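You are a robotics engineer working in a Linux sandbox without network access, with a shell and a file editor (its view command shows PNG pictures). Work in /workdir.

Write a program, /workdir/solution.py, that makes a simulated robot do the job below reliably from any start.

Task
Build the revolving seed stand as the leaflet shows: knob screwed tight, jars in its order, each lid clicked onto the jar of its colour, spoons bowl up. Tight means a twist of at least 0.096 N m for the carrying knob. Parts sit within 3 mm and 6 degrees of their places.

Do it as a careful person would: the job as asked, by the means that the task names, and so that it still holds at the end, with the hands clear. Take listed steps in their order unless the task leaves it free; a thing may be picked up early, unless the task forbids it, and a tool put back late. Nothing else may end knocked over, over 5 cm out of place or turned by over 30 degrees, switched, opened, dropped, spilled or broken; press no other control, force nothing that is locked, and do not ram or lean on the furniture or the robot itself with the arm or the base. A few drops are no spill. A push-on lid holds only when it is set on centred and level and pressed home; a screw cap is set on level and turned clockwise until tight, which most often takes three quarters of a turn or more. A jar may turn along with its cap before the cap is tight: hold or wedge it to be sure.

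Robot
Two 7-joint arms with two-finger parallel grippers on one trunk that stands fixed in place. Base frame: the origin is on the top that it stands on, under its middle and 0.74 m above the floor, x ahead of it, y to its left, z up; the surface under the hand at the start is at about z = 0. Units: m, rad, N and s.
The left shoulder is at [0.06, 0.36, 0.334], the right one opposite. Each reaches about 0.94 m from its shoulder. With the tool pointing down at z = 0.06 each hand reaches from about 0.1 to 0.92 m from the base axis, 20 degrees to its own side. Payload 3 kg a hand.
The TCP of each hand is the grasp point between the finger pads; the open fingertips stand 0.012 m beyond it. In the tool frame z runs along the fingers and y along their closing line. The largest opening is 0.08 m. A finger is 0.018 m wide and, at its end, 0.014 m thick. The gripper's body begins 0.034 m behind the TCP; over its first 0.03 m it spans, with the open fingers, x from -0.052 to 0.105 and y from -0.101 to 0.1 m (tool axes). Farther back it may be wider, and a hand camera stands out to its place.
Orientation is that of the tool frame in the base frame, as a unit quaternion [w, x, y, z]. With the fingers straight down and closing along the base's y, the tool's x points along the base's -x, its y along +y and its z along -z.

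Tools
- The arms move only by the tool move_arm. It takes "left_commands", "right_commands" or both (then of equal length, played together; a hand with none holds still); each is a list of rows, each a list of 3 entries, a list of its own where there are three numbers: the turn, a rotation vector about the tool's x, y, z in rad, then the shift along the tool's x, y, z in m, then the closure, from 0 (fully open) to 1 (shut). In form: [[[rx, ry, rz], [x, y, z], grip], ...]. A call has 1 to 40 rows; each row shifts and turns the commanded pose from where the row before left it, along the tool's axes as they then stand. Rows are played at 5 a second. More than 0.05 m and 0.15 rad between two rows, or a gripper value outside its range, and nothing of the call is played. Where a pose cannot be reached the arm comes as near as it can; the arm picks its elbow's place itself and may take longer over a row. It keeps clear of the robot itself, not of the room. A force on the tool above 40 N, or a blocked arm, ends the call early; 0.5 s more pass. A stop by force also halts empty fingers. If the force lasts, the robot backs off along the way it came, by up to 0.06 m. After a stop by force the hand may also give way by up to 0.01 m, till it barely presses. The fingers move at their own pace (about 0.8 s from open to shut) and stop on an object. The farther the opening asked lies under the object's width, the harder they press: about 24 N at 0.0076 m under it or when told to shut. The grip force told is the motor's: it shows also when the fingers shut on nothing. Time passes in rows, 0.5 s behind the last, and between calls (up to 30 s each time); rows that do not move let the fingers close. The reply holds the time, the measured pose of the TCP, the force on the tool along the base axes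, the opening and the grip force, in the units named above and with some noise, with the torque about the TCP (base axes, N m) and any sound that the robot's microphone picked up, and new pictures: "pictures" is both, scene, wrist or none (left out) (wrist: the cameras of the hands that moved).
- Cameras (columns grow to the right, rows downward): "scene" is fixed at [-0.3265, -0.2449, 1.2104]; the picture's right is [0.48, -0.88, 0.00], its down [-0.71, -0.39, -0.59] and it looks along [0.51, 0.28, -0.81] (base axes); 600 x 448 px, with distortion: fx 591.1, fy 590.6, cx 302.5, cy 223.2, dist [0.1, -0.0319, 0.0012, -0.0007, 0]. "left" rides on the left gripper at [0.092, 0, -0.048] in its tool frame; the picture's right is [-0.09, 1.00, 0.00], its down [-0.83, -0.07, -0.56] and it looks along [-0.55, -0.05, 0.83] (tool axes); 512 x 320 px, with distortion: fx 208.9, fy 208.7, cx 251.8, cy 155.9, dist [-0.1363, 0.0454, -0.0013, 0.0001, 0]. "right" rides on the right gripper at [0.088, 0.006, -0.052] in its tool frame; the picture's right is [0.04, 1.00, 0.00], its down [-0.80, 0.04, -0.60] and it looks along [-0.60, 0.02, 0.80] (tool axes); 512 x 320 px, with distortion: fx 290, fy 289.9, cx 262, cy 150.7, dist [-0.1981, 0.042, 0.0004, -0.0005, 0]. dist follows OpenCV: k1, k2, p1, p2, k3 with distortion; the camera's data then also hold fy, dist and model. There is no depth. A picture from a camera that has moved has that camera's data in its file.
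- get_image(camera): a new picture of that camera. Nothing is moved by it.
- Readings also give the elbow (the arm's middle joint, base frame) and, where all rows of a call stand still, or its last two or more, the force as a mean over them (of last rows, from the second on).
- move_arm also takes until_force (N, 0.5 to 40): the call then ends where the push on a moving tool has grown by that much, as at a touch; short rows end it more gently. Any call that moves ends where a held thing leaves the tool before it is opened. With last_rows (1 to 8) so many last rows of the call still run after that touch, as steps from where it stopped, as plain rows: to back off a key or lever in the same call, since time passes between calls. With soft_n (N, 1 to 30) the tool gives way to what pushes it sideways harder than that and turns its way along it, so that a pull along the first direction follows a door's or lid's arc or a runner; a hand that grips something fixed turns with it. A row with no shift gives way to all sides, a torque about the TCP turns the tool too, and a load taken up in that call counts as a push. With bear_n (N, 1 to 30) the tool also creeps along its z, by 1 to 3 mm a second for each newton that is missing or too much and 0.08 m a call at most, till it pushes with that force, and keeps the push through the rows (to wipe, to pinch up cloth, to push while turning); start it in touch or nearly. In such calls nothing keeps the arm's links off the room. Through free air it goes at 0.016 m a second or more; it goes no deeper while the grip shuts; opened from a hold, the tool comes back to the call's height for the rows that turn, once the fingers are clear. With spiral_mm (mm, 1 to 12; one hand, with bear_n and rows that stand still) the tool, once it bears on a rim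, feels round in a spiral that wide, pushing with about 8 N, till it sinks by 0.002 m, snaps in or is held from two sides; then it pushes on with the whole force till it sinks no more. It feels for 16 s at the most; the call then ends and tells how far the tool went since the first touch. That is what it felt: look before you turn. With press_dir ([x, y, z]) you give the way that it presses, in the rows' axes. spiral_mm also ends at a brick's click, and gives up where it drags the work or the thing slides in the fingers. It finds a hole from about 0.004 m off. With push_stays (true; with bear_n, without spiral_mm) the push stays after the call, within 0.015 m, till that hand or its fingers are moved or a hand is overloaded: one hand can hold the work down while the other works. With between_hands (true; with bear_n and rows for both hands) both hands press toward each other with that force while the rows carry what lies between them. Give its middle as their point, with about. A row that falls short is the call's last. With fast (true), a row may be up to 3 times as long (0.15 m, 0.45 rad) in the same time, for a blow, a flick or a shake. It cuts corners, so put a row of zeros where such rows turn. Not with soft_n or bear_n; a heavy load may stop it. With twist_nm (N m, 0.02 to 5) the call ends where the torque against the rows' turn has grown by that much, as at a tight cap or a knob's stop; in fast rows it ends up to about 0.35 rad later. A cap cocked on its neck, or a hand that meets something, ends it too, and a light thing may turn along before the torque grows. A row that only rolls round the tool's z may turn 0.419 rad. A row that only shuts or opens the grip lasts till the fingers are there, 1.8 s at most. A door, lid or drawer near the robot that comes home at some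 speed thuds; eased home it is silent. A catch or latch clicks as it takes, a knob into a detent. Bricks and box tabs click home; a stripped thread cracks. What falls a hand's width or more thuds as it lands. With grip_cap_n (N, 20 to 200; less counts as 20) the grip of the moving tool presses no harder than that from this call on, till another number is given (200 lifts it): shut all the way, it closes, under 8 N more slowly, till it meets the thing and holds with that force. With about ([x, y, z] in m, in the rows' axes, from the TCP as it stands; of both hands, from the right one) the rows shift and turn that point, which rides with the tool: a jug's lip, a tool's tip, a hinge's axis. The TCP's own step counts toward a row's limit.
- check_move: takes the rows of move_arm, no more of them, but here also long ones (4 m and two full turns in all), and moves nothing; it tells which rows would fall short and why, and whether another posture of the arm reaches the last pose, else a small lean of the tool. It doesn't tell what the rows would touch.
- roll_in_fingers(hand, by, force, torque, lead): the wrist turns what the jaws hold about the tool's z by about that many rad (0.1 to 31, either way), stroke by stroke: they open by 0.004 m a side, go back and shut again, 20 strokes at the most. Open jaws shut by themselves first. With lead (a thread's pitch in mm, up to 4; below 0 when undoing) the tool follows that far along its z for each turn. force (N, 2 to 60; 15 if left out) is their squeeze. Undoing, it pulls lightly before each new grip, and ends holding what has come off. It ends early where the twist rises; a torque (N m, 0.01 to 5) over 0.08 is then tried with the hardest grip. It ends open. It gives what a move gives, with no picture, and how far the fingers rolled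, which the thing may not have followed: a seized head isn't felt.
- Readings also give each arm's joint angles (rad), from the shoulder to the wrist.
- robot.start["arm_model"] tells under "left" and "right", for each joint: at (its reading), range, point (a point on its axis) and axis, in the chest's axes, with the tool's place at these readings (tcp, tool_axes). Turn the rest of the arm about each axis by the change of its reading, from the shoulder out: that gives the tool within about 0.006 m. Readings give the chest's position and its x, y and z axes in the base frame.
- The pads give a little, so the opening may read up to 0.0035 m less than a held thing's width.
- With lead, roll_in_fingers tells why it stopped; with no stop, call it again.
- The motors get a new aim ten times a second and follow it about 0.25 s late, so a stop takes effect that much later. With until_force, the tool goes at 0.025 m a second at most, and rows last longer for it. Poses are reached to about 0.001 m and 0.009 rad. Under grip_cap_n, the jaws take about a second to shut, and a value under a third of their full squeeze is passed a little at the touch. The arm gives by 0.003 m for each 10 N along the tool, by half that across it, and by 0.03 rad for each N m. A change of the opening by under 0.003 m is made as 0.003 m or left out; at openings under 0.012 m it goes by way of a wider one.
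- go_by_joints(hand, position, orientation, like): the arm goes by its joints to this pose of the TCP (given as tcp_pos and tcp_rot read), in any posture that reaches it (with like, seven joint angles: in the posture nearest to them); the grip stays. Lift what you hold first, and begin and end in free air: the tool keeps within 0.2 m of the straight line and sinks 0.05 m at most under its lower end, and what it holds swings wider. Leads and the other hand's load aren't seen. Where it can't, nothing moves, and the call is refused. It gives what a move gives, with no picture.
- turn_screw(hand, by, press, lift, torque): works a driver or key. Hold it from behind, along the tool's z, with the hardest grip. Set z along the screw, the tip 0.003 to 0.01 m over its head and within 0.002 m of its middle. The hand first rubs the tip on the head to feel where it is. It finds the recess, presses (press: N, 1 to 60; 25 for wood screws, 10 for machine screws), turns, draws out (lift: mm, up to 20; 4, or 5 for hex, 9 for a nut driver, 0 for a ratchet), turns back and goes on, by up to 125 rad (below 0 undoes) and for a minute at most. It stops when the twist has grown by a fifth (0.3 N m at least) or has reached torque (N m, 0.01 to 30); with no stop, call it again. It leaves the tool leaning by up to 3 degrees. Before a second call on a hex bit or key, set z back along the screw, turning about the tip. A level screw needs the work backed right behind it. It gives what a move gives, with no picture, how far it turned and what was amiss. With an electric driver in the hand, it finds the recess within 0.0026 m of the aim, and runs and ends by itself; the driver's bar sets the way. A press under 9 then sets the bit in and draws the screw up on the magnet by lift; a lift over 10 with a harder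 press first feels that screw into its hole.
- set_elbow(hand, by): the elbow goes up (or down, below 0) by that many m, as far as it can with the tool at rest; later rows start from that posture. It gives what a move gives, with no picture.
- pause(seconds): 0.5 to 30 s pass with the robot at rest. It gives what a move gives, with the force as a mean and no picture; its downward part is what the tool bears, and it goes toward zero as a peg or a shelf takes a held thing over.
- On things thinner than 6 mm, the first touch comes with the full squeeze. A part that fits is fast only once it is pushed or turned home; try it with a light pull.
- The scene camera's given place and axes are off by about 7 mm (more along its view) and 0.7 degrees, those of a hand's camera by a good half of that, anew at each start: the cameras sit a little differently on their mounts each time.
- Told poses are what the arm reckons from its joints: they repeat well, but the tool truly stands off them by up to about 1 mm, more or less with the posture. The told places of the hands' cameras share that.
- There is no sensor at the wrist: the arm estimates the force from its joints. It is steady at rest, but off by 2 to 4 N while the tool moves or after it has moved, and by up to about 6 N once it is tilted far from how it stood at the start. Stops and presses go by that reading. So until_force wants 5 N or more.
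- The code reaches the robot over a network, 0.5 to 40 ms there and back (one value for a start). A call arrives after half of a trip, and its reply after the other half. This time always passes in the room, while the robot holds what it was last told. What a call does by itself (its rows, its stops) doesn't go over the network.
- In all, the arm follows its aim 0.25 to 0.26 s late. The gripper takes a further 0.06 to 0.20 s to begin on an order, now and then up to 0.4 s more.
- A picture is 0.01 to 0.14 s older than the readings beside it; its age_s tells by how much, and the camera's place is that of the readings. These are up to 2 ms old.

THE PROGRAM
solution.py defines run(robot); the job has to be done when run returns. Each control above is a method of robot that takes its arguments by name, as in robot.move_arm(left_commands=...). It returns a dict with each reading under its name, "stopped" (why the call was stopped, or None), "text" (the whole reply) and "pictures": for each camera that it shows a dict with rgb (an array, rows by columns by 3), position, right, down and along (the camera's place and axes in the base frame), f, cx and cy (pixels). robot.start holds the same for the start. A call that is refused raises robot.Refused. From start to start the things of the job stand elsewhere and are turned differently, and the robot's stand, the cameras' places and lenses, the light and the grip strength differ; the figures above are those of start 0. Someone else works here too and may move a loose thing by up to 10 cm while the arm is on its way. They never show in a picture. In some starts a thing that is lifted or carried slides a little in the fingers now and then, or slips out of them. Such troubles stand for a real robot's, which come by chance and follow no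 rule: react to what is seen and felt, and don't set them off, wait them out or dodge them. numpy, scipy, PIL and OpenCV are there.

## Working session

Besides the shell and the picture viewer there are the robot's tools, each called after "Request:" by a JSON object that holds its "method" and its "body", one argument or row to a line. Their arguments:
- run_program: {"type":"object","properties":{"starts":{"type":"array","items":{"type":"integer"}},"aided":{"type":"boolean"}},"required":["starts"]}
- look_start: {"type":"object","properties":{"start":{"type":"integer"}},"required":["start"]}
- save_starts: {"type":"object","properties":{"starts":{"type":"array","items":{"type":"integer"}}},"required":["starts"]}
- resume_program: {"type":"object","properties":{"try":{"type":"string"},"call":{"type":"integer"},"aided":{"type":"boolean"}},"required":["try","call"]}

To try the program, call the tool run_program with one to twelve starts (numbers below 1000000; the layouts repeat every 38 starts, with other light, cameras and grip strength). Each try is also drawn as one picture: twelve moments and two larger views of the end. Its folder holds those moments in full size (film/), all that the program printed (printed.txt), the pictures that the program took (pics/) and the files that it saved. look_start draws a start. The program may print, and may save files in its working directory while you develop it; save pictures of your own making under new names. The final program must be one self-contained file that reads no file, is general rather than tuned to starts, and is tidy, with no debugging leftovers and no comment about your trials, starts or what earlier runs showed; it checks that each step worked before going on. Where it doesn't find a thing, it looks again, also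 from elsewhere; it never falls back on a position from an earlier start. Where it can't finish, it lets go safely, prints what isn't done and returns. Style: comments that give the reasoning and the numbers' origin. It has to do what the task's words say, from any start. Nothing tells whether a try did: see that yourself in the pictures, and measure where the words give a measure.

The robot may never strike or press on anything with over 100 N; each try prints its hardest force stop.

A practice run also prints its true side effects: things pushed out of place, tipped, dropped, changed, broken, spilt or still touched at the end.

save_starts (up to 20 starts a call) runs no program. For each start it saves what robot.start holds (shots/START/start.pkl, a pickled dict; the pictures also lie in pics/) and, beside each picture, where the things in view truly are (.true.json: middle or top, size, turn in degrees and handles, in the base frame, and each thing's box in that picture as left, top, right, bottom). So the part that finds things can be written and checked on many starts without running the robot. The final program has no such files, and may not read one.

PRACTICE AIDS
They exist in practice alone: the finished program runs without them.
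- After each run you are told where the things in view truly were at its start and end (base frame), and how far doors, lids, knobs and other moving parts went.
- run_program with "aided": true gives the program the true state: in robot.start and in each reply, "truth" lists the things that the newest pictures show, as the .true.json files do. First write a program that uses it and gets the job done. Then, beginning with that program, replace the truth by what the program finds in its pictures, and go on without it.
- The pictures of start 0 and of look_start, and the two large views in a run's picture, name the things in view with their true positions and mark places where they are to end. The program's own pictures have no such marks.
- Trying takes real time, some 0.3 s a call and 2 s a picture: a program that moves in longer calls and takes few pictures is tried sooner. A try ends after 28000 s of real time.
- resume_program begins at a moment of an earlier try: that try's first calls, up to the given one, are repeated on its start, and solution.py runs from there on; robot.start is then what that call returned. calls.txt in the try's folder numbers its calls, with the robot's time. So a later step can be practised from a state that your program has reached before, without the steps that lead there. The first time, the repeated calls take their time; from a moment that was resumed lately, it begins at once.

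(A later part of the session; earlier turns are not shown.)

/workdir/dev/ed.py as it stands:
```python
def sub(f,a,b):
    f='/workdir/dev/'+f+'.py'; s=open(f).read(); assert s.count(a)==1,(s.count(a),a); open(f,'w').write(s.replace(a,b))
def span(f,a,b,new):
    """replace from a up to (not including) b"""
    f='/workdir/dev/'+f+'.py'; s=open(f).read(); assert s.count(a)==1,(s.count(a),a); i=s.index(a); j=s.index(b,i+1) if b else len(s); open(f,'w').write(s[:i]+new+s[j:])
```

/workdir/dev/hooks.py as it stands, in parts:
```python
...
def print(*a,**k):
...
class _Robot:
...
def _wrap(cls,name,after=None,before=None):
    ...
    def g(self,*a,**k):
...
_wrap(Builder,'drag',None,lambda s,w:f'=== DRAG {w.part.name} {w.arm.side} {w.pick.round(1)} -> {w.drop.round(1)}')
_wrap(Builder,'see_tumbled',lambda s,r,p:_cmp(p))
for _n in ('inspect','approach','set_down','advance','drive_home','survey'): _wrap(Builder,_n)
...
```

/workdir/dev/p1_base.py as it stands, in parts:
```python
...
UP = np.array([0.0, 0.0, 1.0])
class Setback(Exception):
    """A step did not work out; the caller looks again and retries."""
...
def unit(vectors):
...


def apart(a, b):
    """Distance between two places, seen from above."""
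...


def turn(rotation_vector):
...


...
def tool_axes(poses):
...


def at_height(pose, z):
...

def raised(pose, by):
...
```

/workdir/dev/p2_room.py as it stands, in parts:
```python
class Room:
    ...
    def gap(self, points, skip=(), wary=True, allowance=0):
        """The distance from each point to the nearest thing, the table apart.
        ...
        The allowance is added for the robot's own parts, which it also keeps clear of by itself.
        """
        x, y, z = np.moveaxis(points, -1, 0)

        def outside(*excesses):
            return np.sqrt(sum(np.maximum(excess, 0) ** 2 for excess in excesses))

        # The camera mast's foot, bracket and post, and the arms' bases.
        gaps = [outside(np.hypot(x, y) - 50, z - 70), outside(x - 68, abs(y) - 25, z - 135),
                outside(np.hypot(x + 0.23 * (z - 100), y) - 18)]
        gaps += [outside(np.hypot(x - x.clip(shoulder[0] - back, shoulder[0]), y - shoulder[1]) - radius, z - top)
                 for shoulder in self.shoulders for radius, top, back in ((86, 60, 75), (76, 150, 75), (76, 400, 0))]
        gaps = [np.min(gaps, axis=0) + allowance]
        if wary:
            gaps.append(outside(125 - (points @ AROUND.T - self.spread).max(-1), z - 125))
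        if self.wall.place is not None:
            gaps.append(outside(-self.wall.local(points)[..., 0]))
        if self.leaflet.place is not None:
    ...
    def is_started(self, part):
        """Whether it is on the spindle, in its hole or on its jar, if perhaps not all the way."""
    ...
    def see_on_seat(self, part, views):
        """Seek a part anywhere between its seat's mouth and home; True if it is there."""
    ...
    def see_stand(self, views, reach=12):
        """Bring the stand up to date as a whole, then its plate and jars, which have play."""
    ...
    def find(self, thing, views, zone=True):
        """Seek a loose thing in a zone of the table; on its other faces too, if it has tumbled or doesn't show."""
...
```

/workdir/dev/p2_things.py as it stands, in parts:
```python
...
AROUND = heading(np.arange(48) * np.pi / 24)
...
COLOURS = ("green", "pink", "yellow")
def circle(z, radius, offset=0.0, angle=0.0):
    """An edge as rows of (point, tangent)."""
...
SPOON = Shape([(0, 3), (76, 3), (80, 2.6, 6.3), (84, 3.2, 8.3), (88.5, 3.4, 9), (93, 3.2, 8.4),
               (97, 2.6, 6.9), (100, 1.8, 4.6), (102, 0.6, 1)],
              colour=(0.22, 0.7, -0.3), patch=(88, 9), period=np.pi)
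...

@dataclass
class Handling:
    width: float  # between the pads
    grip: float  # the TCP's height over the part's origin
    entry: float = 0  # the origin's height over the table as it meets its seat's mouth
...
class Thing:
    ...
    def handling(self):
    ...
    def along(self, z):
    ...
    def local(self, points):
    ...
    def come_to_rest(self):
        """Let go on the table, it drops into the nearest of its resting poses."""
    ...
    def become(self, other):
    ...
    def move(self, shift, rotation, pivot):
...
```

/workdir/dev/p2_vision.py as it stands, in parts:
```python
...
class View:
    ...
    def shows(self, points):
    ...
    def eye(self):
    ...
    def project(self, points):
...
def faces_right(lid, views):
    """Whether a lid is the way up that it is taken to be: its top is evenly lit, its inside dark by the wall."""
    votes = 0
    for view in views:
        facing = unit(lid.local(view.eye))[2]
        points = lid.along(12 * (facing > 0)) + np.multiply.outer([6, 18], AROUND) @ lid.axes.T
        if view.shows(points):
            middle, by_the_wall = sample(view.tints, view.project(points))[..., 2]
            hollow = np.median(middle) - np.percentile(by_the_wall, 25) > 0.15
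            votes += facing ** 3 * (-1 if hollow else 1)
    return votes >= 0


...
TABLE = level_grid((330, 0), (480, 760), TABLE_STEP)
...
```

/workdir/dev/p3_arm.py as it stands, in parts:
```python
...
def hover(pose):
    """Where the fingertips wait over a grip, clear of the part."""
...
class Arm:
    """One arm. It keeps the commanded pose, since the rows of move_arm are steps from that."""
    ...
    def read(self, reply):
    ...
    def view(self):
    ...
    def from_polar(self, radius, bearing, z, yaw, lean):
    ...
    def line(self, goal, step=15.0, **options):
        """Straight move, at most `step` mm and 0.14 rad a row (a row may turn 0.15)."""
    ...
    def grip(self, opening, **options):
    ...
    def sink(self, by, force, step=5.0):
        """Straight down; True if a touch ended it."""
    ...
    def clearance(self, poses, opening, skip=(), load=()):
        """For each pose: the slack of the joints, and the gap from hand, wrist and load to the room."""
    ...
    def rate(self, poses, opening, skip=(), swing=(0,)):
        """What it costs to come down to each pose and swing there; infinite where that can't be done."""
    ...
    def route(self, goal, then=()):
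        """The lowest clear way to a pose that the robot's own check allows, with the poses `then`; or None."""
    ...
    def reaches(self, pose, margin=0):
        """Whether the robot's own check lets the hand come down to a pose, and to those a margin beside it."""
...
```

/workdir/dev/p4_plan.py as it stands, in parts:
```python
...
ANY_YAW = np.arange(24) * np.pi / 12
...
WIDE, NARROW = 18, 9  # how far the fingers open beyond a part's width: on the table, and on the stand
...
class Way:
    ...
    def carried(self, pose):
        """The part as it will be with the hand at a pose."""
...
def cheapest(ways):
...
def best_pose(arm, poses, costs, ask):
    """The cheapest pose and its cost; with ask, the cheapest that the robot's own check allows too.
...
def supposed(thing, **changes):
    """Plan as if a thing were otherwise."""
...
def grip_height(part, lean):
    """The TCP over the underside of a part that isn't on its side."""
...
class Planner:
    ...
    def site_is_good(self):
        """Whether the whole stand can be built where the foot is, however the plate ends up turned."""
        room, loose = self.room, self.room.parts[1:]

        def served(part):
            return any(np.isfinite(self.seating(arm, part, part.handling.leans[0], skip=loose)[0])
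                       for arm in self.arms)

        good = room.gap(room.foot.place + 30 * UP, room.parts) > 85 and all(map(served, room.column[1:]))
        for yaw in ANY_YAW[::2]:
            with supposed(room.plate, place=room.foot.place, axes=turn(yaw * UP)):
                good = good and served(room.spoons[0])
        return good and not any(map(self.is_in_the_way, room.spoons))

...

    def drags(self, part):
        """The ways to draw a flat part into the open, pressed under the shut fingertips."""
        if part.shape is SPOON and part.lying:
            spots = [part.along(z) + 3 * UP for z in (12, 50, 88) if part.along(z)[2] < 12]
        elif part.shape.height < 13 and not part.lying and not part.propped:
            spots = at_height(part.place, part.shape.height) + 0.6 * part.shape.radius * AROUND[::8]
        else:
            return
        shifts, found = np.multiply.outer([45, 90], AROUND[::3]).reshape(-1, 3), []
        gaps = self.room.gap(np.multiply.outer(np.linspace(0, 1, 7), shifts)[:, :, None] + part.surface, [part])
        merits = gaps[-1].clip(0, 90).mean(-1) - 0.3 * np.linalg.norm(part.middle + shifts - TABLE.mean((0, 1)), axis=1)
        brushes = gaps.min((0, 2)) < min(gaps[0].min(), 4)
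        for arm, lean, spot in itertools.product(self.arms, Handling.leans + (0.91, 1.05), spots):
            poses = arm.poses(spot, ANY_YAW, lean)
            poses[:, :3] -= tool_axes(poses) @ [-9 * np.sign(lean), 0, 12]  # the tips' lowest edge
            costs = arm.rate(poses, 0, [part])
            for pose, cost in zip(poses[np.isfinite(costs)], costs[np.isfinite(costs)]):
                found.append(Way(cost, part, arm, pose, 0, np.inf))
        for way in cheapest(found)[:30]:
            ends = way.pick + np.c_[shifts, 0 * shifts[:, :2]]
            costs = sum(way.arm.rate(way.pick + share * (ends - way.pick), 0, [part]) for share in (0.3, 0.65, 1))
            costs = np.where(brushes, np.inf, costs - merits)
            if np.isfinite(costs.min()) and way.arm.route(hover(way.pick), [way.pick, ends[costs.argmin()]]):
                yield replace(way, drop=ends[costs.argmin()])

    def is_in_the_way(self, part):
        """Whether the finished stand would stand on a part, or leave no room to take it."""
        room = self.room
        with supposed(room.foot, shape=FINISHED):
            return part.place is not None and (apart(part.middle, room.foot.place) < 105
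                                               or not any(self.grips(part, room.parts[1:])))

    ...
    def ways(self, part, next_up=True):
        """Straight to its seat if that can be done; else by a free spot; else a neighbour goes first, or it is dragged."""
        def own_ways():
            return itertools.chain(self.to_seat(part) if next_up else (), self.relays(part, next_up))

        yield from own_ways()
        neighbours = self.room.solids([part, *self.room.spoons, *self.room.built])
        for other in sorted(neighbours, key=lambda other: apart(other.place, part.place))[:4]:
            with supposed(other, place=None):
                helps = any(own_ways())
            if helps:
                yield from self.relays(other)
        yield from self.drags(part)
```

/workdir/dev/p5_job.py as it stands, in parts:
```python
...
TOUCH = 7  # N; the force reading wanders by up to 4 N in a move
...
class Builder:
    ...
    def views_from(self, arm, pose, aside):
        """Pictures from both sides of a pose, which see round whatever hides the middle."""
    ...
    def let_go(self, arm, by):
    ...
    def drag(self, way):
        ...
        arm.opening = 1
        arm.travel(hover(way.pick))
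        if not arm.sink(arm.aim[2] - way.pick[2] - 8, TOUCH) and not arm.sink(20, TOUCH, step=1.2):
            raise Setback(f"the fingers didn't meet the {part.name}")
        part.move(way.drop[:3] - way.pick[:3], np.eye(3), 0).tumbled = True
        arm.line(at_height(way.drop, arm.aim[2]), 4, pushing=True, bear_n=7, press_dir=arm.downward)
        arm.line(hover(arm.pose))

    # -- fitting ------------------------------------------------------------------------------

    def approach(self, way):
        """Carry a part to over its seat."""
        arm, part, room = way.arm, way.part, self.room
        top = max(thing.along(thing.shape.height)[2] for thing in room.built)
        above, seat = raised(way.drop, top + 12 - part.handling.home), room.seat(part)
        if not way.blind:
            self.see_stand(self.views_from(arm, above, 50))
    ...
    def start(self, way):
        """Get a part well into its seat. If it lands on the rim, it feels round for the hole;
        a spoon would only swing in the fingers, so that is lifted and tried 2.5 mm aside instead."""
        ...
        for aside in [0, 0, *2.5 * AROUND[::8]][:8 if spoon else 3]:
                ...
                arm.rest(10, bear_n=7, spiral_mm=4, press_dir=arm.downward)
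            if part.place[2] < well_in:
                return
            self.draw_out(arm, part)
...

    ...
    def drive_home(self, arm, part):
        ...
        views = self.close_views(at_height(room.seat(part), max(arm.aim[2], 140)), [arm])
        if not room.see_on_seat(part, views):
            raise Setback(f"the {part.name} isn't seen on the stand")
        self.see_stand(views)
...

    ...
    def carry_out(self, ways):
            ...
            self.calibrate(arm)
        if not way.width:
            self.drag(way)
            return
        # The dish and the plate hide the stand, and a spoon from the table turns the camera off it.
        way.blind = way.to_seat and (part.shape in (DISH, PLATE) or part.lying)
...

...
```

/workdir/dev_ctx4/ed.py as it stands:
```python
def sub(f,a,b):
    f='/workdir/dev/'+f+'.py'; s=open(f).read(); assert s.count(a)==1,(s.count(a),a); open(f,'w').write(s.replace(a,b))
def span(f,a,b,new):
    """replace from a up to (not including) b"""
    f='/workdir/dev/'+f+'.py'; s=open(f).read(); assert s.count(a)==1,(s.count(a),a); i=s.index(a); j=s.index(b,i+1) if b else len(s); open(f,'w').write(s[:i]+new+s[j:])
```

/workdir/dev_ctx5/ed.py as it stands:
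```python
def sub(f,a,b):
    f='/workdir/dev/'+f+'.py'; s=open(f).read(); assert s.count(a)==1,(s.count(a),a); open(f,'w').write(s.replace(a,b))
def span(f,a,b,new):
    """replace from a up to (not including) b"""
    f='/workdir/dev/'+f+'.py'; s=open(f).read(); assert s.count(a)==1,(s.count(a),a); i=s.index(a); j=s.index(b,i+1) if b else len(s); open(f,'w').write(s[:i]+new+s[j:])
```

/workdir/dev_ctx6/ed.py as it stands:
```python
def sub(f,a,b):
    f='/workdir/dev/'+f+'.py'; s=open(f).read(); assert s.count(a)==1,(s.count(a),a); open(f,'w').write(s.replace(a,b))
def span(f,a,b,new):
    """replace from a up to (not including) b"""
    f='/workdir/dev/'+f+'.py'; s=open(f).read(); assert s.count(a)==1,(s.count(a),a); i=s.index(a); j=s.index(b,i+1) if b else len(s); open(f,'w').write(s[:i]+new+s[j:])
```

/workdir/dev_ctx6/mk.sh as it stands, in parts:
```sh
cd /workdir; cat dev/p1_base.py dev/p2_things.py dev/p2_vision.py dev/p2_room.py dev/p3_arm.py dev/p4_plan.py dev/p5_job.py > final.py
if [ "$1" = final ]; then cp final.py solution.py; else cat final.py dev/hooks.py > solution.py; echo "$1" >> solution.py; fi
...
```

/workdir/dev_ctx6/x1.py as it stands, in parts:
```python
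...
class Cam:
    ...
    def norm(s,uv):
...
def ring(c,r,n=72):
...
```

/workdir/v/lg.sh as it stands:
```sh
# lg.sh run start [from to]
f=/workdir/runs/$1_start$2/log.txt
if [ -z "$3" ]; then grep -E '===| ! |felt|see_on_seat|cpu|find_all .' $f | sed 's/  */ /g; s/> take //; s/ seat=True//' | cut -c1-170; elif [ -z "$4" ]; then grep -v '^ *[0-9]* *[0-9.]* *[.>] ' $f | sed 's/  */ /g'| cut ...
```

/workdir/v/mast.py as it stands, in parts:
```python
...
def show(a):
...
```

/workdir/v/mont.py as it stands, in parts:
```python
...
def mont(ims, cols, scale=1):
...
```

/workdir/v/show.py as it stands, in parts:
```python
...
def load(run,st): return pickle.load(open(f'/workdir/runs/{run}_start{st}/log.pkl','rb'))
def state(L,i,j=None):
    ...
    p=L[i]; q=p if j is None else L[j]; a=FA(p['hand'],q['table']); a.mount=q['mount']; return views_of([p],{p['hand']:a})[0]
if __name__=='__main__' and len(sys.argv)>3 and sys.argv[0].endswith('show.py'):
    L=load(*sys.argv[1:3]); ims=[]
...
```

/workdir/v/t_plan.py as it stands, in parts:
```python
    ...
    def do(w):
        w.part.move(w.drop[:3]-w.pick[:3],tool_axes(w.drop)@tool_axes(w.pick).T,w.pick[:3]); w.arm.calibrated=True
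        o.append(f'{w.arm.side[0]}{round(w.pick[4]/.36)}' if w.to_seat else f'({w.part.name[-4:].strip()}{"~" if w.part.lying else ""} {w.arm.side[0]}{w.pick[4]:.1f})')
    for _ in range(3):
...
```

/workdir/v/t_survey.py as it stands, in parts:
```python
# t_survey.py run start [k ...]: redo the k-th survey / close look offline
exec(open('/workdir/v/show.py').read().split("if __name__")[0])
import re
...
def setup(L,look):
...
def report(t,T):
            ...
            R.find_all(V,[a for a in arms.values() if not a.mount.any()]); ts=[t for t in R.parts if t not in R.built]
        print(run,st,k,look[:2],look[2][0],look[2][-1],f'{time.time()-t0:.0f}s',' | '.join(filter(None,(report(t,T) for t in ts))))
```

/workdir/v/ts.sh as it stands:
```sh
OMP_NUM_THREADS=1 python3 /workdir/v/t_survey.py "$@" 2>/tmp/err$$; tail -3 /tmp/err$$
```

```bash
cd /workdir; (for s in 13 22; do sh v/ts.sh 036 $s 0 ; done; sh v/ts.sh 036 13 c300;  sh v/ts.sh 036 3 c100 c950 c1580 c1840 c2106 c2131 ) & (for s in 32 35 37; do sh v/ts.sh 036 $s 0 ; done;  sh v/ts.sh 036 35 c250; sh v/ts.sh 036 3 c2171 c2180 c2220 2 6 10 13; sh v/ts.sh 034 3 -1 -2); wait
```

```text
036 13 0 (46, None) 0 11 12s 
036 32 0 (46, None) 0 11 12s 
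036 22 0 (46, None) 0 11 12s 
036 35 0 (46, None) 0 11 13s yellow lid e3 t180/0
036 37 0 (46, None) 0 11 13s yellow lid e1 t180/0
036 35 c250 (274, None) 38 47 9s dish e9 t0/12
036 13 c300 (322, None) 36 45 39s dish e3 t43/47P
036 3 c2171 (2171, None) 240 249 75s spoon 3 e3 t89/90
036 3 c2180 (2185, 'spoon 3') 250 251 18s spoon 3 e2 t90/90
036 3 c2220 (2225, None) 252 261 23s 
036 3 2 (138, 'sleeve') 30 31 1s sleeve e1 t0/0
036 3 6 (997, 'pink jar') 107 108 1s pink jar e4 t90/90
036 3 10 (1627, 'yellow lid') 163 164 1s yellow lid e1 t0/0
036 3 13 (1901, 'spoon 3') 196 197 1s spoon 3 e2 t90/90
036 3 c100 (124, None) 20 29 12s sleeve e3 t0/0
036 3 c950 (983, None) 97 106 16s pink jar e1 t90/90
036 3 c1580 (1613, None) 153 162 21s yellow lid e1 t0/0
036 3 c1840 (1873, None) 184 193 60s spoon 2 e2 t89/90
036 3 c2106 (2106, None) 228 237 22s 
036 3 c2131 (2131, 'spoon 3') 238 239 2s spoon 3 e2 t90/90
034 3 -1 (1801, None) 208 217 23s spoon 3 e7 t89/90
034 3 -2 (1767, None) 198 207 23s spoon 3 e8 t89/90
```

```bash
cd /workdir; python3 - <<'E'
import sys; sys.path.insert(0,'/workdir/dev')
from ed import *
sub('p2_vision','''        if view.shows(points):
            middle,''','''        if view.shows(points) and np.linalg.norm(view.eye - lid.place) < 350:  # from afar, the wall is a pixel wide
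            middle,''')
E
V=1 sh v/ts.sh 036 35 c250 | tail -3; cat >> v/t_survey.py <<'E'
def close(run,st,pics,name,mid,held):
    L=load(run,st); R,V,arms,T=setup(L,(0,name,pics,{name:np.array(held,float)})); return R,V,T,next(t for t in R.parts if t.name==name),np.linalg.norm((TABLE-mid)[...,:2],axis=2)<75
E
V=1 OMP_NUM_THREADS=1 python3 - <<'E' 2>&1 | tail -5
exec(open('/workdir/v/t_survey.py').read())
R,V,T,t,zone=close('036','35',[36,37],'dish',np.array([385,-10,0]),(385,-10,60)); t.place=None; R.see_stand(V,30); R.find(t,V,zone); print(report(t,T))
E
```

```text
036 35 c250 (274, None) 38 47 8s dish e9 t0/12
    dish [(0.3, 0.76, [397, -4, 9], 0)]
    dish [(0.45, 0.74, [388, -8, 18], 11), (0.25, 0.42, [420, 48, 76], 48), (0.0, 0.64, [438, -62, 106], 52), (0.21, 0.31, [430, -62, 70], 43)]
dish e2 t11/12P
```

```bash
cd /workdir; python3 - <<'E'
import sys; sys.path.insert(0,'/workdir/dev')
from ed import *
sub('p5_job','''        if not room.see_on_seat(part, views):
            raise Setback(f"the {part.name} isn't seen on the stand")''','''        part.tumbled = not room.see_on_seat(part, views)
        if part.tumbled:
            raise Setback(f"the {part.name} isn't seen on the stand")''')
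sub('p5_job','''            if part.place[2] < well_in:
                return''','''            if part.place[2] < well_in and self.room.is_started(part):
                return''')
E
cat > v/t_mc.py <<'E'
# Monte Carlo: can a lying spoon be recovered?
exec(open('/workdir/v/show.py').read().split("if __name__")[0]); exec(compile(open('/workdir/dev/p4_plan.py').read(),'/workdir/dev/p4_plan.py','exec'))
class RB:
    def check_move(s,**k): return {'text':'ok'}
def planner(run,st,pick):
    L=load(run,st); i=[k for k,p in enumerate(L) if pick(p)][-1]; R=state(L,i,i); R.shoulders=[]; rb=RB(); rb.start=pickle.load(open(f'/workdir/shots/{int(st)%38}/start.pkl','rb'))
    arms=[Arm(rb,h,R) for h in('left','right')]
    for a in arms:
        a.calibrated=True; g=a.from_polar(280,.8*a.outward,380,0,0); a.aim=a.tcp=g[:3]; a.aim_axes=a.axes=tool_axes(g); a.joints=a.kin.solve(g)[0][0]
    R.spread=np.max([AROUND@p[0] for n,p in L[20]['things'].items() if p[0] is not None and n not in('leaflet','wall')],0).clip(0)
    return R,Planner(R,arms)
def solve(R,P,t,steps=5):
    o=[]
    for _ in range(steps):
        w=next(P.ways(t),None)
        if w is None: return o+['FAIL']
        o.append(('S' if w.to_seat else 'r' if w.width else 'd')+f'{w.pick[4]:.1f}'+('' if w.part is t else w.part.name))
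        if w.to_seat: return o
        if w.part in R.built:
            for b in R.built: b.move(w.drop[:3]-w.pick[:3],np.eye(3),0)
        else: w.part.become(w.carried(w.drop).come_to_rest())
    return o+['LONG']
if __name__=='__main__' and sys.argv[0].endswith('t_mc.py'):
  for a in sys.argv[2:]:
    run,st=a.split('_'); rng=np.random.default_rng(int(st)); R,P=planner(run,st,lambda p:'spoon 2' in p['built'] and 'spoon 3' not in p['built']); t=R.spoons[2]; n=0; out=[]; t0=time.time(); was=[replace(b) for b in R.built]
    while n<int(sys.argv[1]):
        for b,w in zip(R.built,was): b.become(w)
        c=R.block.place+rng.random()*(R.foot.place-R.block.place)+rng.normal(0,45,3); t.axes=turn(rng.random()*6.28*UP)@turn([0,np.pi/2,0]); t.place=at_height(c-51*t.axes[:,2],3.2)
        if R.gap(t.surface,R.parts[1:],wary=False).min()<=0: continue
        n+=1; d=apart(t.middle,R.foot.place); b=R.block.local(t.middle)[:2].round(); lf=R.leaflet.local(t.middle)[0]; o=solve(R,P,t)
        out.append(''.join(x[0] for x in o) if o[-1][0]=='S' else f'[{n} {" ".join(o)} d{d:.0f} b{b} l{lf:.0f}]')
    print(a,f'{time.time()-t0:.0f}s',*out,flush=True)
E
export OMP_NUM_THREADS=1; (timeout 560 python3 v/t_mc.py 12 036_3 036_22 027_1 2>&1 | tail -4) & (timeout 560 python3 v/t_mc.py 12 036_37 028_7 2>&1 | tail -4); wait
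```

```text
036_37 37s S rS S rS [5 FAIL d97 b[139. -16.] l-82] drS S [8 FAIL d143 b[ 90. -35.] l-67] [9 FAIL d93 b[128.  -2.] l-97] [10 FAIL d84 b[186. -18.] l-75] [11 FAIL d109 b[96. 14.] l-115] rS
028_7 55s S rS drS dS [5 FAIL d72 b[-65.  87.] l-208] [6 FAIL d66 b[-77.  87.] l-218] drS rS drS rS rS rS
036_3 25s S rS S S S S S S S rS S ddS
036_22 97s drS [2 FAIL d70 b[-18.  76.] l-180] [3 FAIL d71 b[36. 58.] l-175] rS rS [6 FAIL d86 b[22. 43.] l-158] rS [8 FAIL d71 b[-42. 125.] l-223] rS drS ddrS [12 FAIL d67 b[ 7. 65.] l-176]
027_1 42s rS rS rS rS rS S S rS rS S S drS
```

```bash
cd /workdir; python3 - <<'E'
import sys; sys.path.insert(0,'/workdir/dev')
from ed import *
sub('p4_plan','''        return good and not any(map(self.is_in_the_way, room.spoons))''','''        in_block = [spoon for spoon in room.spoons if spoon.upright and spoon not in room.built]
        return good and not any(map(self.is_in_the_way, in_block))''')
sub('p4_plan','''

@dataclass
class Way:''','''SHIFTS = np.multiply.outer([35, 60, 90], AROUND[::3]).reshape(-1, 3)  # by which a thing may be moved aside


@dataclass
class Way:''')
span('p4_plan','    def drags','    def is_in_the_way','''    def along_shifts(self, points, skip):
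        """For each of the SHIFTS: whether points get there without brushing anything, and the room they gain."""
        gaps = self.room.gap(np.multiply.outer(np.linspace(0, 1, 10), SHIFTS)[:, :, None] + points, skip)
        return gaps.min((0, 2)) >= min(gaps[0].min(), 4), (gaps[-1].clip(0, 90) - gaps[0].clip(0, 90)).mean(-1)

    def drags(self, part):
        """The ways to draw a flat part into the open, pressed under the shut fingertips."""
        if part.shape is SPOON and part.lying:
            spots = [part.along(z) + 3 * UP for z in (8, 50, 90) if part.along(z)[2] < 12]
        elif part.shape.height < 13 and not part.lying and not part.propped:
            spots = at_height(part.place, part.shape.height) + 0.6 * part.shape.radius * AROUND[::8]
        else:
            return
        free, gains = self.along_shifts(part.surface, [part])
        off_centre = part.middle - TABLE.mean((0, 1))
        gains += 0.3 * (np.linalg.norm(off_centre) - np.linalg.norm(off_centre + SHIFTS, axis=1))
        found = []
        for arm, lean, spot in itertools.product(self.arms, Handling.leans + (0.91, 1.05), spots):
            poses = arm.poses(spot, ANY_YAW, lean)
            poses[:, :3] -= tool_axes(poses) @ [-9 * np.sign(lean), 0, 12]  # the tips' lowest edge
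            found += [Way(cost, part, arm, pose, 0, np.inf) for pose, cost in zip(poses, arm.rate(poses, 0, [part]))]
        for way in cheapest(found)[:30]:
            ends = way.pick + np.c_[SHIFTS, 0 * SHIFTS[:, :2]]
            costs = sum(way.arm.rate(way.pick + share * (ends - way.pick), 0, [part]) for share in (0.3, 0.65, 1))
            costs = np.where(free & (gains > 2), costs - gains, np.inf)
            if np.isfinite(costs.min()) and way.arm.route(hover(way.pick), [way.pick, ends[costs.argmin()]]):
                yield replace(way, drop=ends[costs.argmin()])

    def stand_aside(self, part):
        """The ways to carry the stand away from a part that has fallen against it, once its knob is on."""
        room, knob = self.room, self.room.knob
        if knob not in room.built or apart(part.middle, knob.place) > 190:
            return
        free, _ = self.along_shifts(room.foot.place + np.r_[62 * AROUND + 3 * UP, 75 * AROUND + 26 * UP], room.built)
        for shift in sorted(SHIFTS[free], key=lambda shift: -apart(part.middle, knob.place + shift)):
            with supposed(room.foot, place=room.foot.place + shift):
                good = apart(part.middle, room.foot.place) > apart(part.middle, knob.place) + 20 and self.site_is_good()
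            for arm in self.arms if good else ():
                poses = arm.poses(knob.along(knob.handling.grip), ANY_YAW, 0)
                costs = sum(arm.rate(poses + np.r_[share * shift, 0, 0], 40, room.built) for share in (0, 1))
                cost, pose = best_pose(arm, poses, costs, ask=True)
                if np.isfinite(cost) and arm.reaches(drop := pose + np.r_[shift, 0, 0]):
                    yield Way(cost, knob, arm, pose, knob.handling.width, 0, drop=drop)

''')
span('p4_plan','        """Straight to its seat if that','        def own_ways','''        """Straight to its seat if that can be done; else by a free spot; else room is made for the hand."""
''')
sub('p4_plan','''        yield from self.drags(part)
''','''        yield from self.drags(part)
        yield from self.stand_aside(part)
''')
s=open('/workdir/v/t_mc.py').read()
s=s.replace("'r' if w.width else 'd')","'M' if w.part in R.built else 'r' if w.width else 'd')")
s=s.replace("run,st=a.split('_'); rng=np.random.default_rng(int(st)); R,P=planner(run,st,lambda p:'spoon 2' in p['built'] and 'spoon 3' not in p['built']); t=R.spoons[2];","run,st,k=(a+'_14').split('_')[:3]; k=int(k); rng=np.random.default_rng(int(st)); R,P=planner(run,st,lambda p:len(p['built'])==k); t=R.parts[k]; src=R.block.place if k>11 else R.foot.place;")
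s=s.replace("c=R.block.place+rng.random()*(R.foot.place-R.block.place)+rng.normal(0,45,3); t.axes=turn(rng.random()*6.28*UP)@turn([0,np.pi/2,0]); t.place=at_height(c-51*t.axes[:,2],3.2)","c=src+rng.random()*(R.foot.place-src)+rng.normal(0,45 if k>11 else 100,3); t.axes=turn(rng.random()*6.28*UP)@turn([0,np.pi/2 if t not in R.lids else rng.choice([0,0,np.pi,np.pi/2]),0]); t.place=c-t.shape.height/2*t.axes[:,2]; t.come_to_rest()")
s=s.replace("R.gap(t.surface,R.parts[1:],wary=False)","R.gap(t.surface,[t]+R.built[1:]*(k>8),wary=False)").replace('steps=5','steps=7')
open('/workdir/v/t_mc.py','w').write(s)
E
export OMP_NUM_THREADS=1; (timeout 570 python3 v/t_mc.py 12 036_22 036_22_5 036_22_7 036_22_10 2>&1 | tail -4) & (timeout 570 python3 v/t_mc.py 12 036_37 028_7 036_37_5 036_37_7 036_37_3 2>&1 | tail -5); wait
```

```text
036_37 82s S rS S rS MddS drS S MdddrS MS MdrS MrS rS
028_7 70s S rS drS dS MS MrS drS rS drS rS rS rS
036_37_5 45s rS rrS rrS rS rrS rS rrS rrS [9 FAIL d114 b[257. -30.] l-59] rrS rrS [12 FAIL d118 b[75. 67.] l-170]
036_37_7 55s rrS rS rrS rrS rS rS rS rS MrrS rrS rrS rrS
036_37_3 44s rrS rrS rrS rrS rS rS [7 FAIL d89 b[190. 153.] l-247] rS rrS [10 FAIL d92 b[114.  20.] l-120] rrS [12 FAIL d140 b[ 86. -25.] l-78]
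036_22 176s drS MS MdrS rS rS MdrS rS MS rS drS drS MrS
036_22_5 79s rrS rrS rrS rS rrrS rrrS rS rS rrS rS rrS rS
036_22_7 47s rS rrS rrS rS rrS rrrS rS rS rS rrS rS rS
036_22_10 27s S S rrS S S rS rrS rrS dS MrS S dS
```

```bash
cd /workdir; python3 - <<'E'
import sys; sys.path.insert(0,'/workdir/dev')
from ed import *
span('p4_plan','    def stand_aside','    def is_in_the_way','''    def stand_aside(self, part):
        """The ways to carry the stand, by its knob or else its spindle, away from a part that has fallen against it."""
        room, site = self.room, self.room.foot.place
        if not room.built or part.propped or apart(part.middle, site) > 190:
            return
        handle, z = room.foot, max([66] + [ring.along(ring.shape.height)[2] + 13.5 for ring in room.built[1:]])
        if room.knob in room.built:
            handle, z = room.knob, room.knob.place[2] + room.knob.handling.grip
        free, _ = self.along_shifts(site + np.r_[62 * AROUND + 3 * UP, 75 * AROUND + 26 * UP], room.built)
        gains = np.linalg.norm((part.middle - site - SHIFTS)[:, :2], axis=1) - apart(part.middle, site)
        for shift in SHIFTS[[index for index in np.argsort(-gains) if free[index] and gains[index] > 20]]:
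            with supposed(room.foot, place=site + shift):
                good = self.site_is_good()
            for arm in self.arms if good else ():
                poses = arm.poses(at_height(site, z), ANY_YAW, 0)
                costs = sum(arm.rate(poses + np.r_[share * shift, 0, 0], 40, room.built) for share in (0, 0.5, 1))
                cost, pose = best_pose(arm, poses, costs, ask=True)
                if np.isfinite(cost) and arm.reaches(drop := pose + np.r_[shift, 0, 0]):
                    yield Way(cost, handle, arm, pose, handle.handling.width, 0, drop=drop)

''')
span('p4_plan','''        """The ways to draw a flat part''','        off_centre','''        """The ways to draw a small part into the open, pressed under the shut fingertips."""
        shape, spots = part.shape, []
        free, gains = self.along_shifts(part.surface, [part])
        if shape is SPOON:
            spots = [part.along(z) + 3 * UP for z in (8, 50, 90) if part.along(z)[2] < 12]
        elif part.lying and not part.propped:  # across its axis it would roll out from under them
            spots = [part.along(part.handling.pinch) + shape.radius * UP]
            free &= abs(unit(SHIFTS) @ part.axes[:, 2]) > 0.97
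        elif shape.height < 16 and not part.propped:
            spots = at_height(part.place, shape.height) + 0.6 * shape.radius * AROUND[::8]
''')
sub('p5_job','''    # -- fitting ---''','''    def carry_stand(self, way):
        """Move the stand just clear of the table. Its 20 N draw the hand down by 6 of the 10 mm that it rises."""
        arm, room = way.arm, self.room
        arm.opening = way.width + WIDE
        self.see_stand(self.views_from(arm, hover(way.pick), 35))
        pick = np.r_[room.foot.place[:2], way.pick[2:]]
        arm.line(hover(pick))
        if arm.sink(arm.aim[2] - pick[2], TOUCH):
            raise Setback("the hand met something on its way to the stand")
        arm.grip(0)
        arm.line(raised(pick, 10), 3, pushing=True)
        arm.line(raised(way.drop, 10), 5, pushing=True)
        arm.line(way.drop, 2, pushing=True)
        for part in room.built:
            part.move(way.drop[:3] - pick[:3], np.eye(3), 0)
        self.let_go(arm, WIDE)
        self.see_stand(self.views_from(arm, arm.pose, 35))

    # -- fitting ---''')
sub('p5_job','''        if not way.width:
            self.drag(way)
            return
''','''        if part in self.room.built or not way.width:
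            (self.carry_stand if way.width else self.drag)(way)
            return
''')
sub('p4_plan',', 0, 0], 40, room.built) for share',', 0, 0], 48, room.built) for share')
sub('hooks',"_wrap(Builder,'see_tumbled'","_wrap(Builder,'carry_stand',None,lambda s,w:f'=== STAND {w.part.name} {w.arm.side} {w.pick.round(1)} -> {w.drop.round(1)}')\n_wrap(Builder,'see_tumbled'")
E
export OMP_NUM_THREADS=1; (timeout 570 python3 v/t_mc.py 12 036_37_5 036_37_1 2>&1 | tail -4) & (timeout 570 python3 v/t_mc.py 12 036_37_3 036_37_10 2>&1 | tail -5); wait
```

```text
036_37_5 55s rS rrS rrS rS rrS rS rrS rrS MrrS rrS rrS drS
036_37_1 48s rrS rrS rrS rS rrS rrS rS rS rrS rS rrS MrS
036_37_3 58s rrS rrS rrS rrS rS rS MrrS rS rrS MrS rrS [12 M0.0foot FAIL d140 b[ 86. -25.] l-78]
036_37_10 52s rS S MS MS drrS S ddrrS rrS drrS rrS rrS dS
```

```bash
cd /workdir; export OMP_NUM_THREADS=1; sh v/lg.sh 036 32 144 160 | grep -E "pic" | head -3; python3 - <<'E'
exec(open('/workdir/v/show.py').read().split("if __name__")[0])
L=load('036','32'); ims=[]
box=[(x,y,z) for x in np.arange(-110,73,6) for y in (-32,32) for z in (110,145)]+[(60*np.cos(a),60*np.sin(a),z) for a in np.arange(0,6.28,.15) for z in (0,80)]
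idx=[9,20,21,6]
for i in idx:
    v=view(L,i,60 if L[i]['hand']=='left' else None); im=cv2.resize(v.picture['rgb'][...,::-1],None,fx=1.6,fy=1.6,interpolation=cv2.INTER_CUBIC)
    for q in v.project(np.array(box)).clip(-99,999)*1.6: cv2.circle(im,(int(q[0]),int(q[1])),1,(0,0,255),-1)
    ims.append(im[::-1,::-1])
cv2.imwrite('/tmp/s.png',mont(ims,2,1))
E
```

```text
 144 98.6 . pic 16
 147 102.5 . pic 17
 150 103.7 . pic 18
```

View /tmp/s.png

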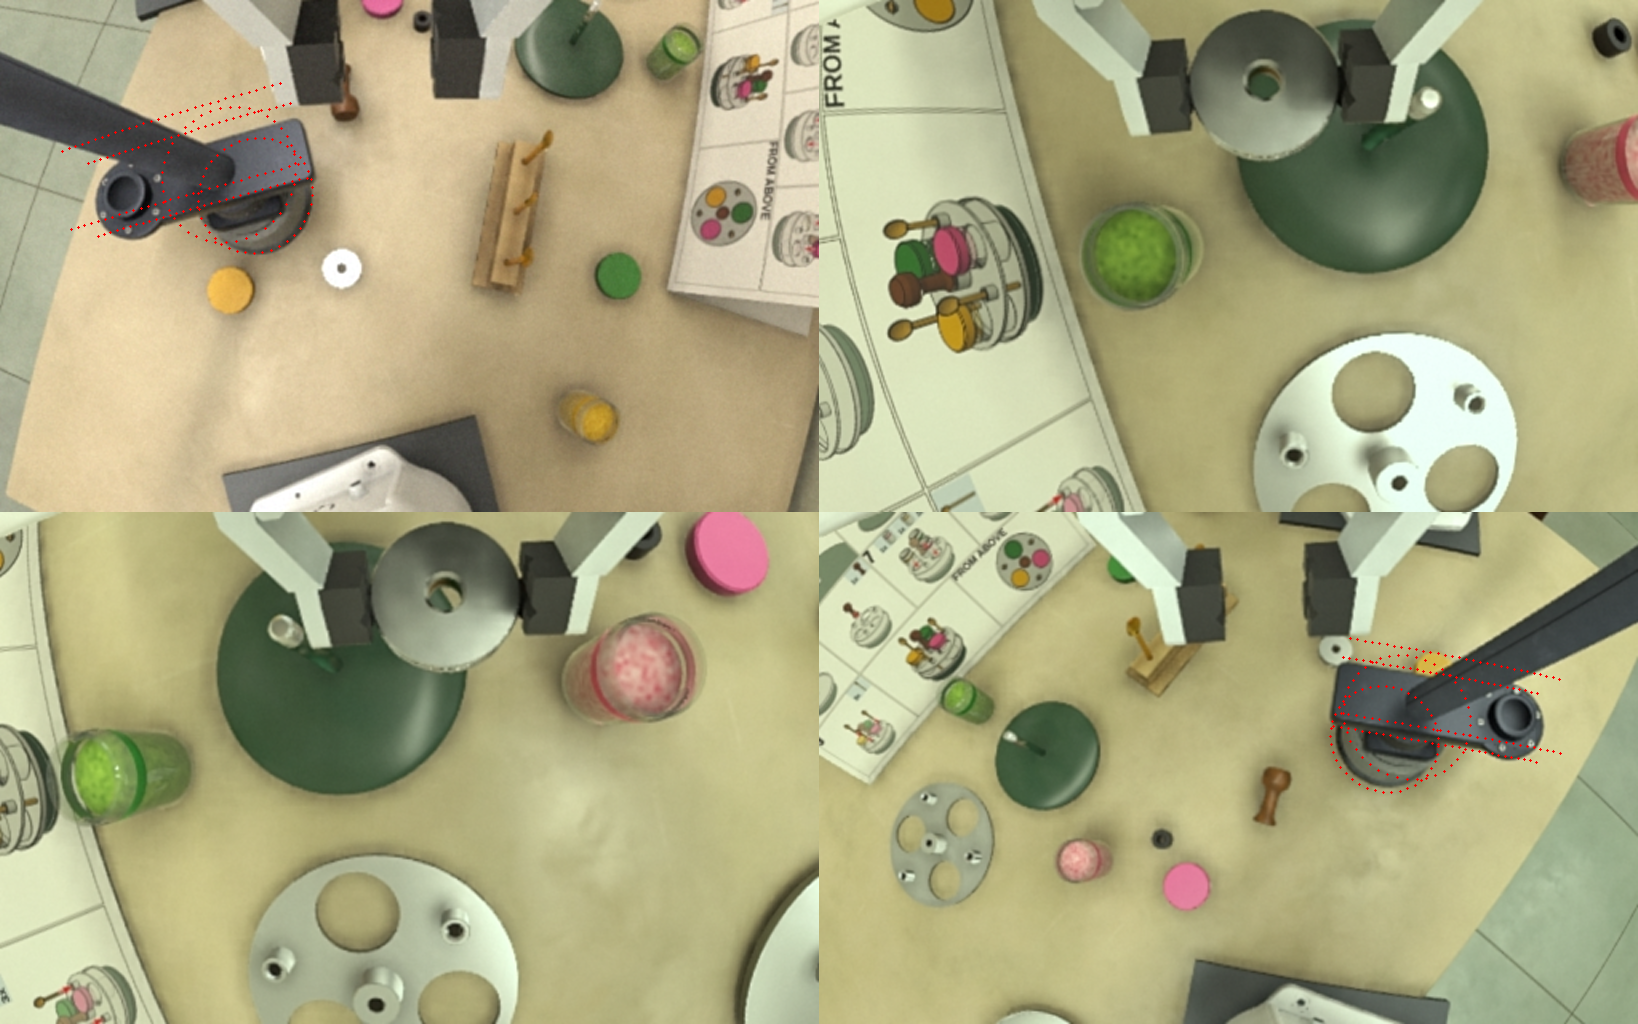

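```bash
cd /workdir; export OMP_NUM_THREADS=1; python3 - <<'E' 2>&1 | tail -40
exec(open('/workdir/v/t_mc.py').read())
from scipy.optimize import least_squares
L=load('036','32'); A,B=view(L,9,200),view(L,6,60)
f=lambda p:np.array([819-p[0],512-p[1]])/1.6
for n,a,b in (('front+y',(301,120),(517,206)),('front-y',(313,178),(522,151)),('boss',(124,195),(695,202)),('postfoot',(215,170),(605,190))):
    r=least_squares(lambda X:np.r_[A.project(X)-f(a),B.project(X)-f(b)],[0,0,100]); print(n,r.x.round(),round(r.cost,1))
R,P=planner('036','32',lambda p:len(p['built'])==11 and p['n']<1700); t=R.lids[2]; print(t.place); arm=P.arms[1]
for lean in (-.2,0,.18,.36,.55,.72,.91):
    poses=arm.poses(t.along(grip_height(t,lean)),ANY_YAW,lean); s,g=arm.clearance(poses,55,[t]); s2,g2=arm.clearance([raised(p,25) for p in poses],55,[t]); s3,g3=arm.clearance([raised(p,60) for p in poses],55,[t])
    print(lean,[f'y{p[3]:.1f} s{a:.2f}/{c:.2f}/{e:.2f} g{b:.0f}/{d:.0f}' for p,a,b,c,d,e in zip(poses,s,g,s2,g2,s3) if a>0 and b>-8])
print(arm.kin.low,arm.kin.high)
E
```

```text
front+y [ 71.  25. 111.] 1.0
front-y [ 71. -25. 112.] 0.0
boss [-79.  -1. 127.] 0.7
postfoot [ -2.   0. 119.] 0.6
Traceback (most recent call last):
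  File "<stdin>", line 7, in <module>
  File "<string>", line 6, in planner
IndexError: list index out of range
```

```bash
cd /workdir; export OMP_NUM_THREADS=1; python3 - <<'E'
import sys; sys.path.insert(0,'/workdir/dev')
from ed import *
sub('p2_room','''outside(np.hypot(x, y) - 50, z - 70), outside(x - 68, abs(y) - 25, z - 135),
''','''outside(np.hypot(x, y) - 50, z - 70), outside(abs(x + 20) - 90, abs(y) - 25, abs(z - 95) - 25),
''')
E
cat > /tmp/n.py <<'E'
exec(open('/workdir/v/t_mc.py').read())
for st,k in (('32',2),('35',1)):
  R,P=planner('034' if st=='35' else '036',st,lambda p:p['n']<1800 and p['things'][COLOURS[k]+' lid'][0] is not None); t=R.lids[k]; t.axes=np.eye(3); t.place[2]=0; print(t.place,len(R.built))
  for arm in P.arms:
    for lean in (-.45,-.2,0,.18,.36,.55,.72,.91,.98):
      poses=arm.poses(t.along(grip_height(t,lean)),ANY_YAW,lean); s,g=arm.clearance(poses,55,[t]); s2,g2=arm.clearance([raised(p,25) for p in poses],55,[t]); s3,g3=arm.clearance([raised(p,60) for p in poses],55,[t])
      o=[f'y{p[3]:.1f} s{a:.2f}/{c:.2f}/{e:.2f} g{b:.0f}/{d:.0f}' for p,a,b,c,d,e in zip(poses,s,g,s2,g2,s3) if a>0 and b>-1]
      if o: print(arm.side,lean,o)
print(arm.kin.low,arm.kin.high)
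E
python3 /tmp/n.py 2>&1 | tail -30
```

```text
[-47.56 -84.48   0.  ] 11
left 0.72 ['y-1.3 s1.05/1.04/1.02 g6/6', 'y-1.0 s0.99/0.97/0.95 g4/4']
left 0.91 ['y-1.0 s0.98/1.04/1.09 g3/3']
left 0.98 ['y-0.8 s1.00/1.05/1.02 g-1/3']
right -0.2 ['y1.3 s0.03/-0.35/0.12 g1/1', 'y1.6 s0.02/-0.02/0.16 g6/12', 'y1.8 s0.01/-0.04/-0.08 g10/14']
right 0 ['y1.8 s0.07/0.04/0.01 g1/6']
[  38.64 -236.02    0.  ] 6
left 0.72 ['y-4.2 s0.81/0.87/0.92 g-1/-0']
left 0.91 ['y-4.2 s0.63/0.66/0.72 g3/4']
left 0.98 ['y-4.2 s0.60/0.63/0.67 g3/4']
right 0.72 ['y2.1 s0.02/-0.01/-0.05 g-1/-0']
right 0.91 ['y1.8 s0.16/0.13/0.09 g3/5', 'y2.1 s0.15/0.12/0.08 g3/4']
right 0.98 ['y1.6 s0.20/0.17/0.13 g0/9', 'y2.1 s0.19/0.16/0.12 g3/4']
[-2.86 -1.73 -2.86  0.1  -2.86 -0.58 -3.65] [2.86 1.73 2.86 3.04 2.86 3.12 2.08]
```

```bash
cd /workdir; sh v/lg.sh 036 32 1705 1779 | grep check | sed 's/.*fall short: //; s/another post.*//' | awk 'NR%9==1' | cut -c1-140; grep -h check runs/034_start35/log.txt | tail -60 | sed 's/.*check //; s/would fall short: //' | awk 'NR%8==1' | cut -c1-220; cat dev/t_probe2.py | head -30
```

```text
row 17, 18, 19, 20, 21, 22, 23, 24, 25, 26, 27, 28, 29, 30, 31 (row 17: the arm would meet the other arm; short by 0.085 m and 0.209 rad; 
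row 19, 20, 21, 22, 23, 24, 25, 26, 27, 28, 29, 30, 31, 32, 33 (row 19: the arm would meet the other arm; short by 0.07 m and 0.157 rad; 
row 17, 18, 19, 20, 21, 22, 23, 24, 25, 26, 27, 28 (row 17: the arm would meet the other arm; short by 0.042 m and 0.105 rad; 
row 14, 15, 16, 17, 18, 19, 20, 21, 22, 23, 24, 25, 26, 27, 28 (row 14: the arm would meet the other arm; short by 0.077 m and 0.122 rad; 
row 14, 15, 16, 17, 18, 19, 20, 21, 22, 23 (row 14: the arm would meet the other arm; short by 0.082 m and 0.157 rad; 
row 17, 18, 19, 20, 21, 22, 23, 24, 25, 26, 27 (row 17: the arm would meet the other arm; short by 0.07 m and 0.14 rad; 
row 19, 20, 21, 22, 23, 24, 25, 26, 27, 28 (row 19: the arm would meet the other arm; short by 0.048 m and 0.105 rad; 
row 20, 21, 22, 23, 24, 25, 26, 27, 28, 29, 30, 31 (row 20: the arm would meet the other arm; short by 0.044 m and 0.087 rad; 
row 14, 15, 16, 17, 18, 19, 20, 21, 22, 23, 24 (row 14: the arm would meet the other arm; short by 0.079 m and 0.122 rad; 
left hand row 18, 19, 20, 21, 22, 23, 24, 25 (row 18: the arm would meet the other arm; short by 0.047 m and 0.052 rad; no clear posture reaches the last pose from here; it does with the tool turned by [-0.192, 0.192, 0.
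left hand row 26, 27, 28 (row 26: the arm would meet the other arm; short by 0.047 m and 0.052 rad; another posture of the arm reaches the last pose)
left hand row 19, 20, 21 (row 19: the arm would meet the other arm; short by 0.003 m and 0.0 rad; another posture of the arm reaches the last pose)
left hand row 18, 19, 20, 21, 22, 23, 24, 25 (row 18: the arm would meet the other arm; short by 0.033 m and 0.07 rad; no clear posture reaches the last pose from here; it does with the tool turned by [-0.244, 0.07, 0.0]
left hand row 26, 27, 28, 29, 30, 31 (row 26: the arm would meet the other arm; short by 0.041 m and 0.0 rad; another posture of the arm reaches the last pose)
left hand row 18, 19, 20, 21, 22, 23, 24, 25 (row 18: the arm would meet the other arm; short by 0.033 m and 0.07 rad; no clear posture reaches the last pose from here; it does with the tool turned by [-0.244, -0.07, 0.0
left hand row 20, 21, 22, 23, 24, 25 (row 20: the arm would meet the other arm; short by 0.004 m and 0.0 rad; no clear posture reaches the last pose from here; it does with the tool turned by [-0.209, 0.14, 0.07] rad abo
left hand row 20, 21, 22, 23, 24 (row 20: the arm would meet the other arm; short by 0.041 m and 0.0 rad; another posture of the arm reaches the last pose)
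def _run(robot):
    b=Builder(robot); room=b.room; room.spread+=900; out=[]
    for a in b.arms:
        s=a.polar(a.pose); a.play(a.sweep([s,at_height(s,390),np.r_[280,s[1],390,0,0]],40)); a.park()
    for s,n,x,y in [(32,'yellow lid',-47,-82),(35,'pink lid',39,-236)]:
        p=next(t for t in room.parts if t.name==n); p.place=np.array([x,y,0.]); n0=_D['n']
        W=list(b.planner.grips(p)); LOG('= ',s,n,x,y,' '.join(f'{w.arm.side[0]}{w.pick[4]}/{np.degrees(w.pick[3]):.0f}' for w in W),'calls',_D['n']-n0); p.place=None
    a=b.arms[1]; a.opening=60; P=np.array([39,-236.])
    def scan(tag,leans,off=0):
        for lean in leans:
            r=''
            for pose in a.poses(np.r_[P,lowest_tcp(lean)],np.radians(np.arange(40,80,2.5)),lean):
                pose[:3]+=off*heading(pose[3])
                ps=a.sweep([a.polar(x) for x in (a.pose,backed_off(hover(pose)),hover(pose),pose)],15); ps=ps[::-(len(ps)//36+1)][::-1]
                t=robot.r.check_move(**a.rows(a.steps(ps)))['text']
                r+='#' if 'fall short' not in t else '+' if f"{len(ps)} (" not in t else 'a' if 'another posture' in t else 'o' if 'other arm' in t else 'b' if 'body' in t else 'j'
            LOG(f'=  {tag} {lean:5.2f} {r}')
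    a.travel(at_height(backed_off(hover(np.r_[P,20,1.0,.98])),170)); a.view(); LOG('= joints',a.joints)
    scan('plain',(.88,.92,.96,1.0,1.05)); scan('off5',(.92,1.0),5); scan('off-5',(.92,1.0),-5)
    for by in (-.01,-.02):
        r=robot.set_elbow(hand='right',by=by); a.read(r); a.trust_reading(1); LOG('= elbow',r['right_elbow'],a.joints); scan('elbow',(.88,.92,.96,1.0))
```

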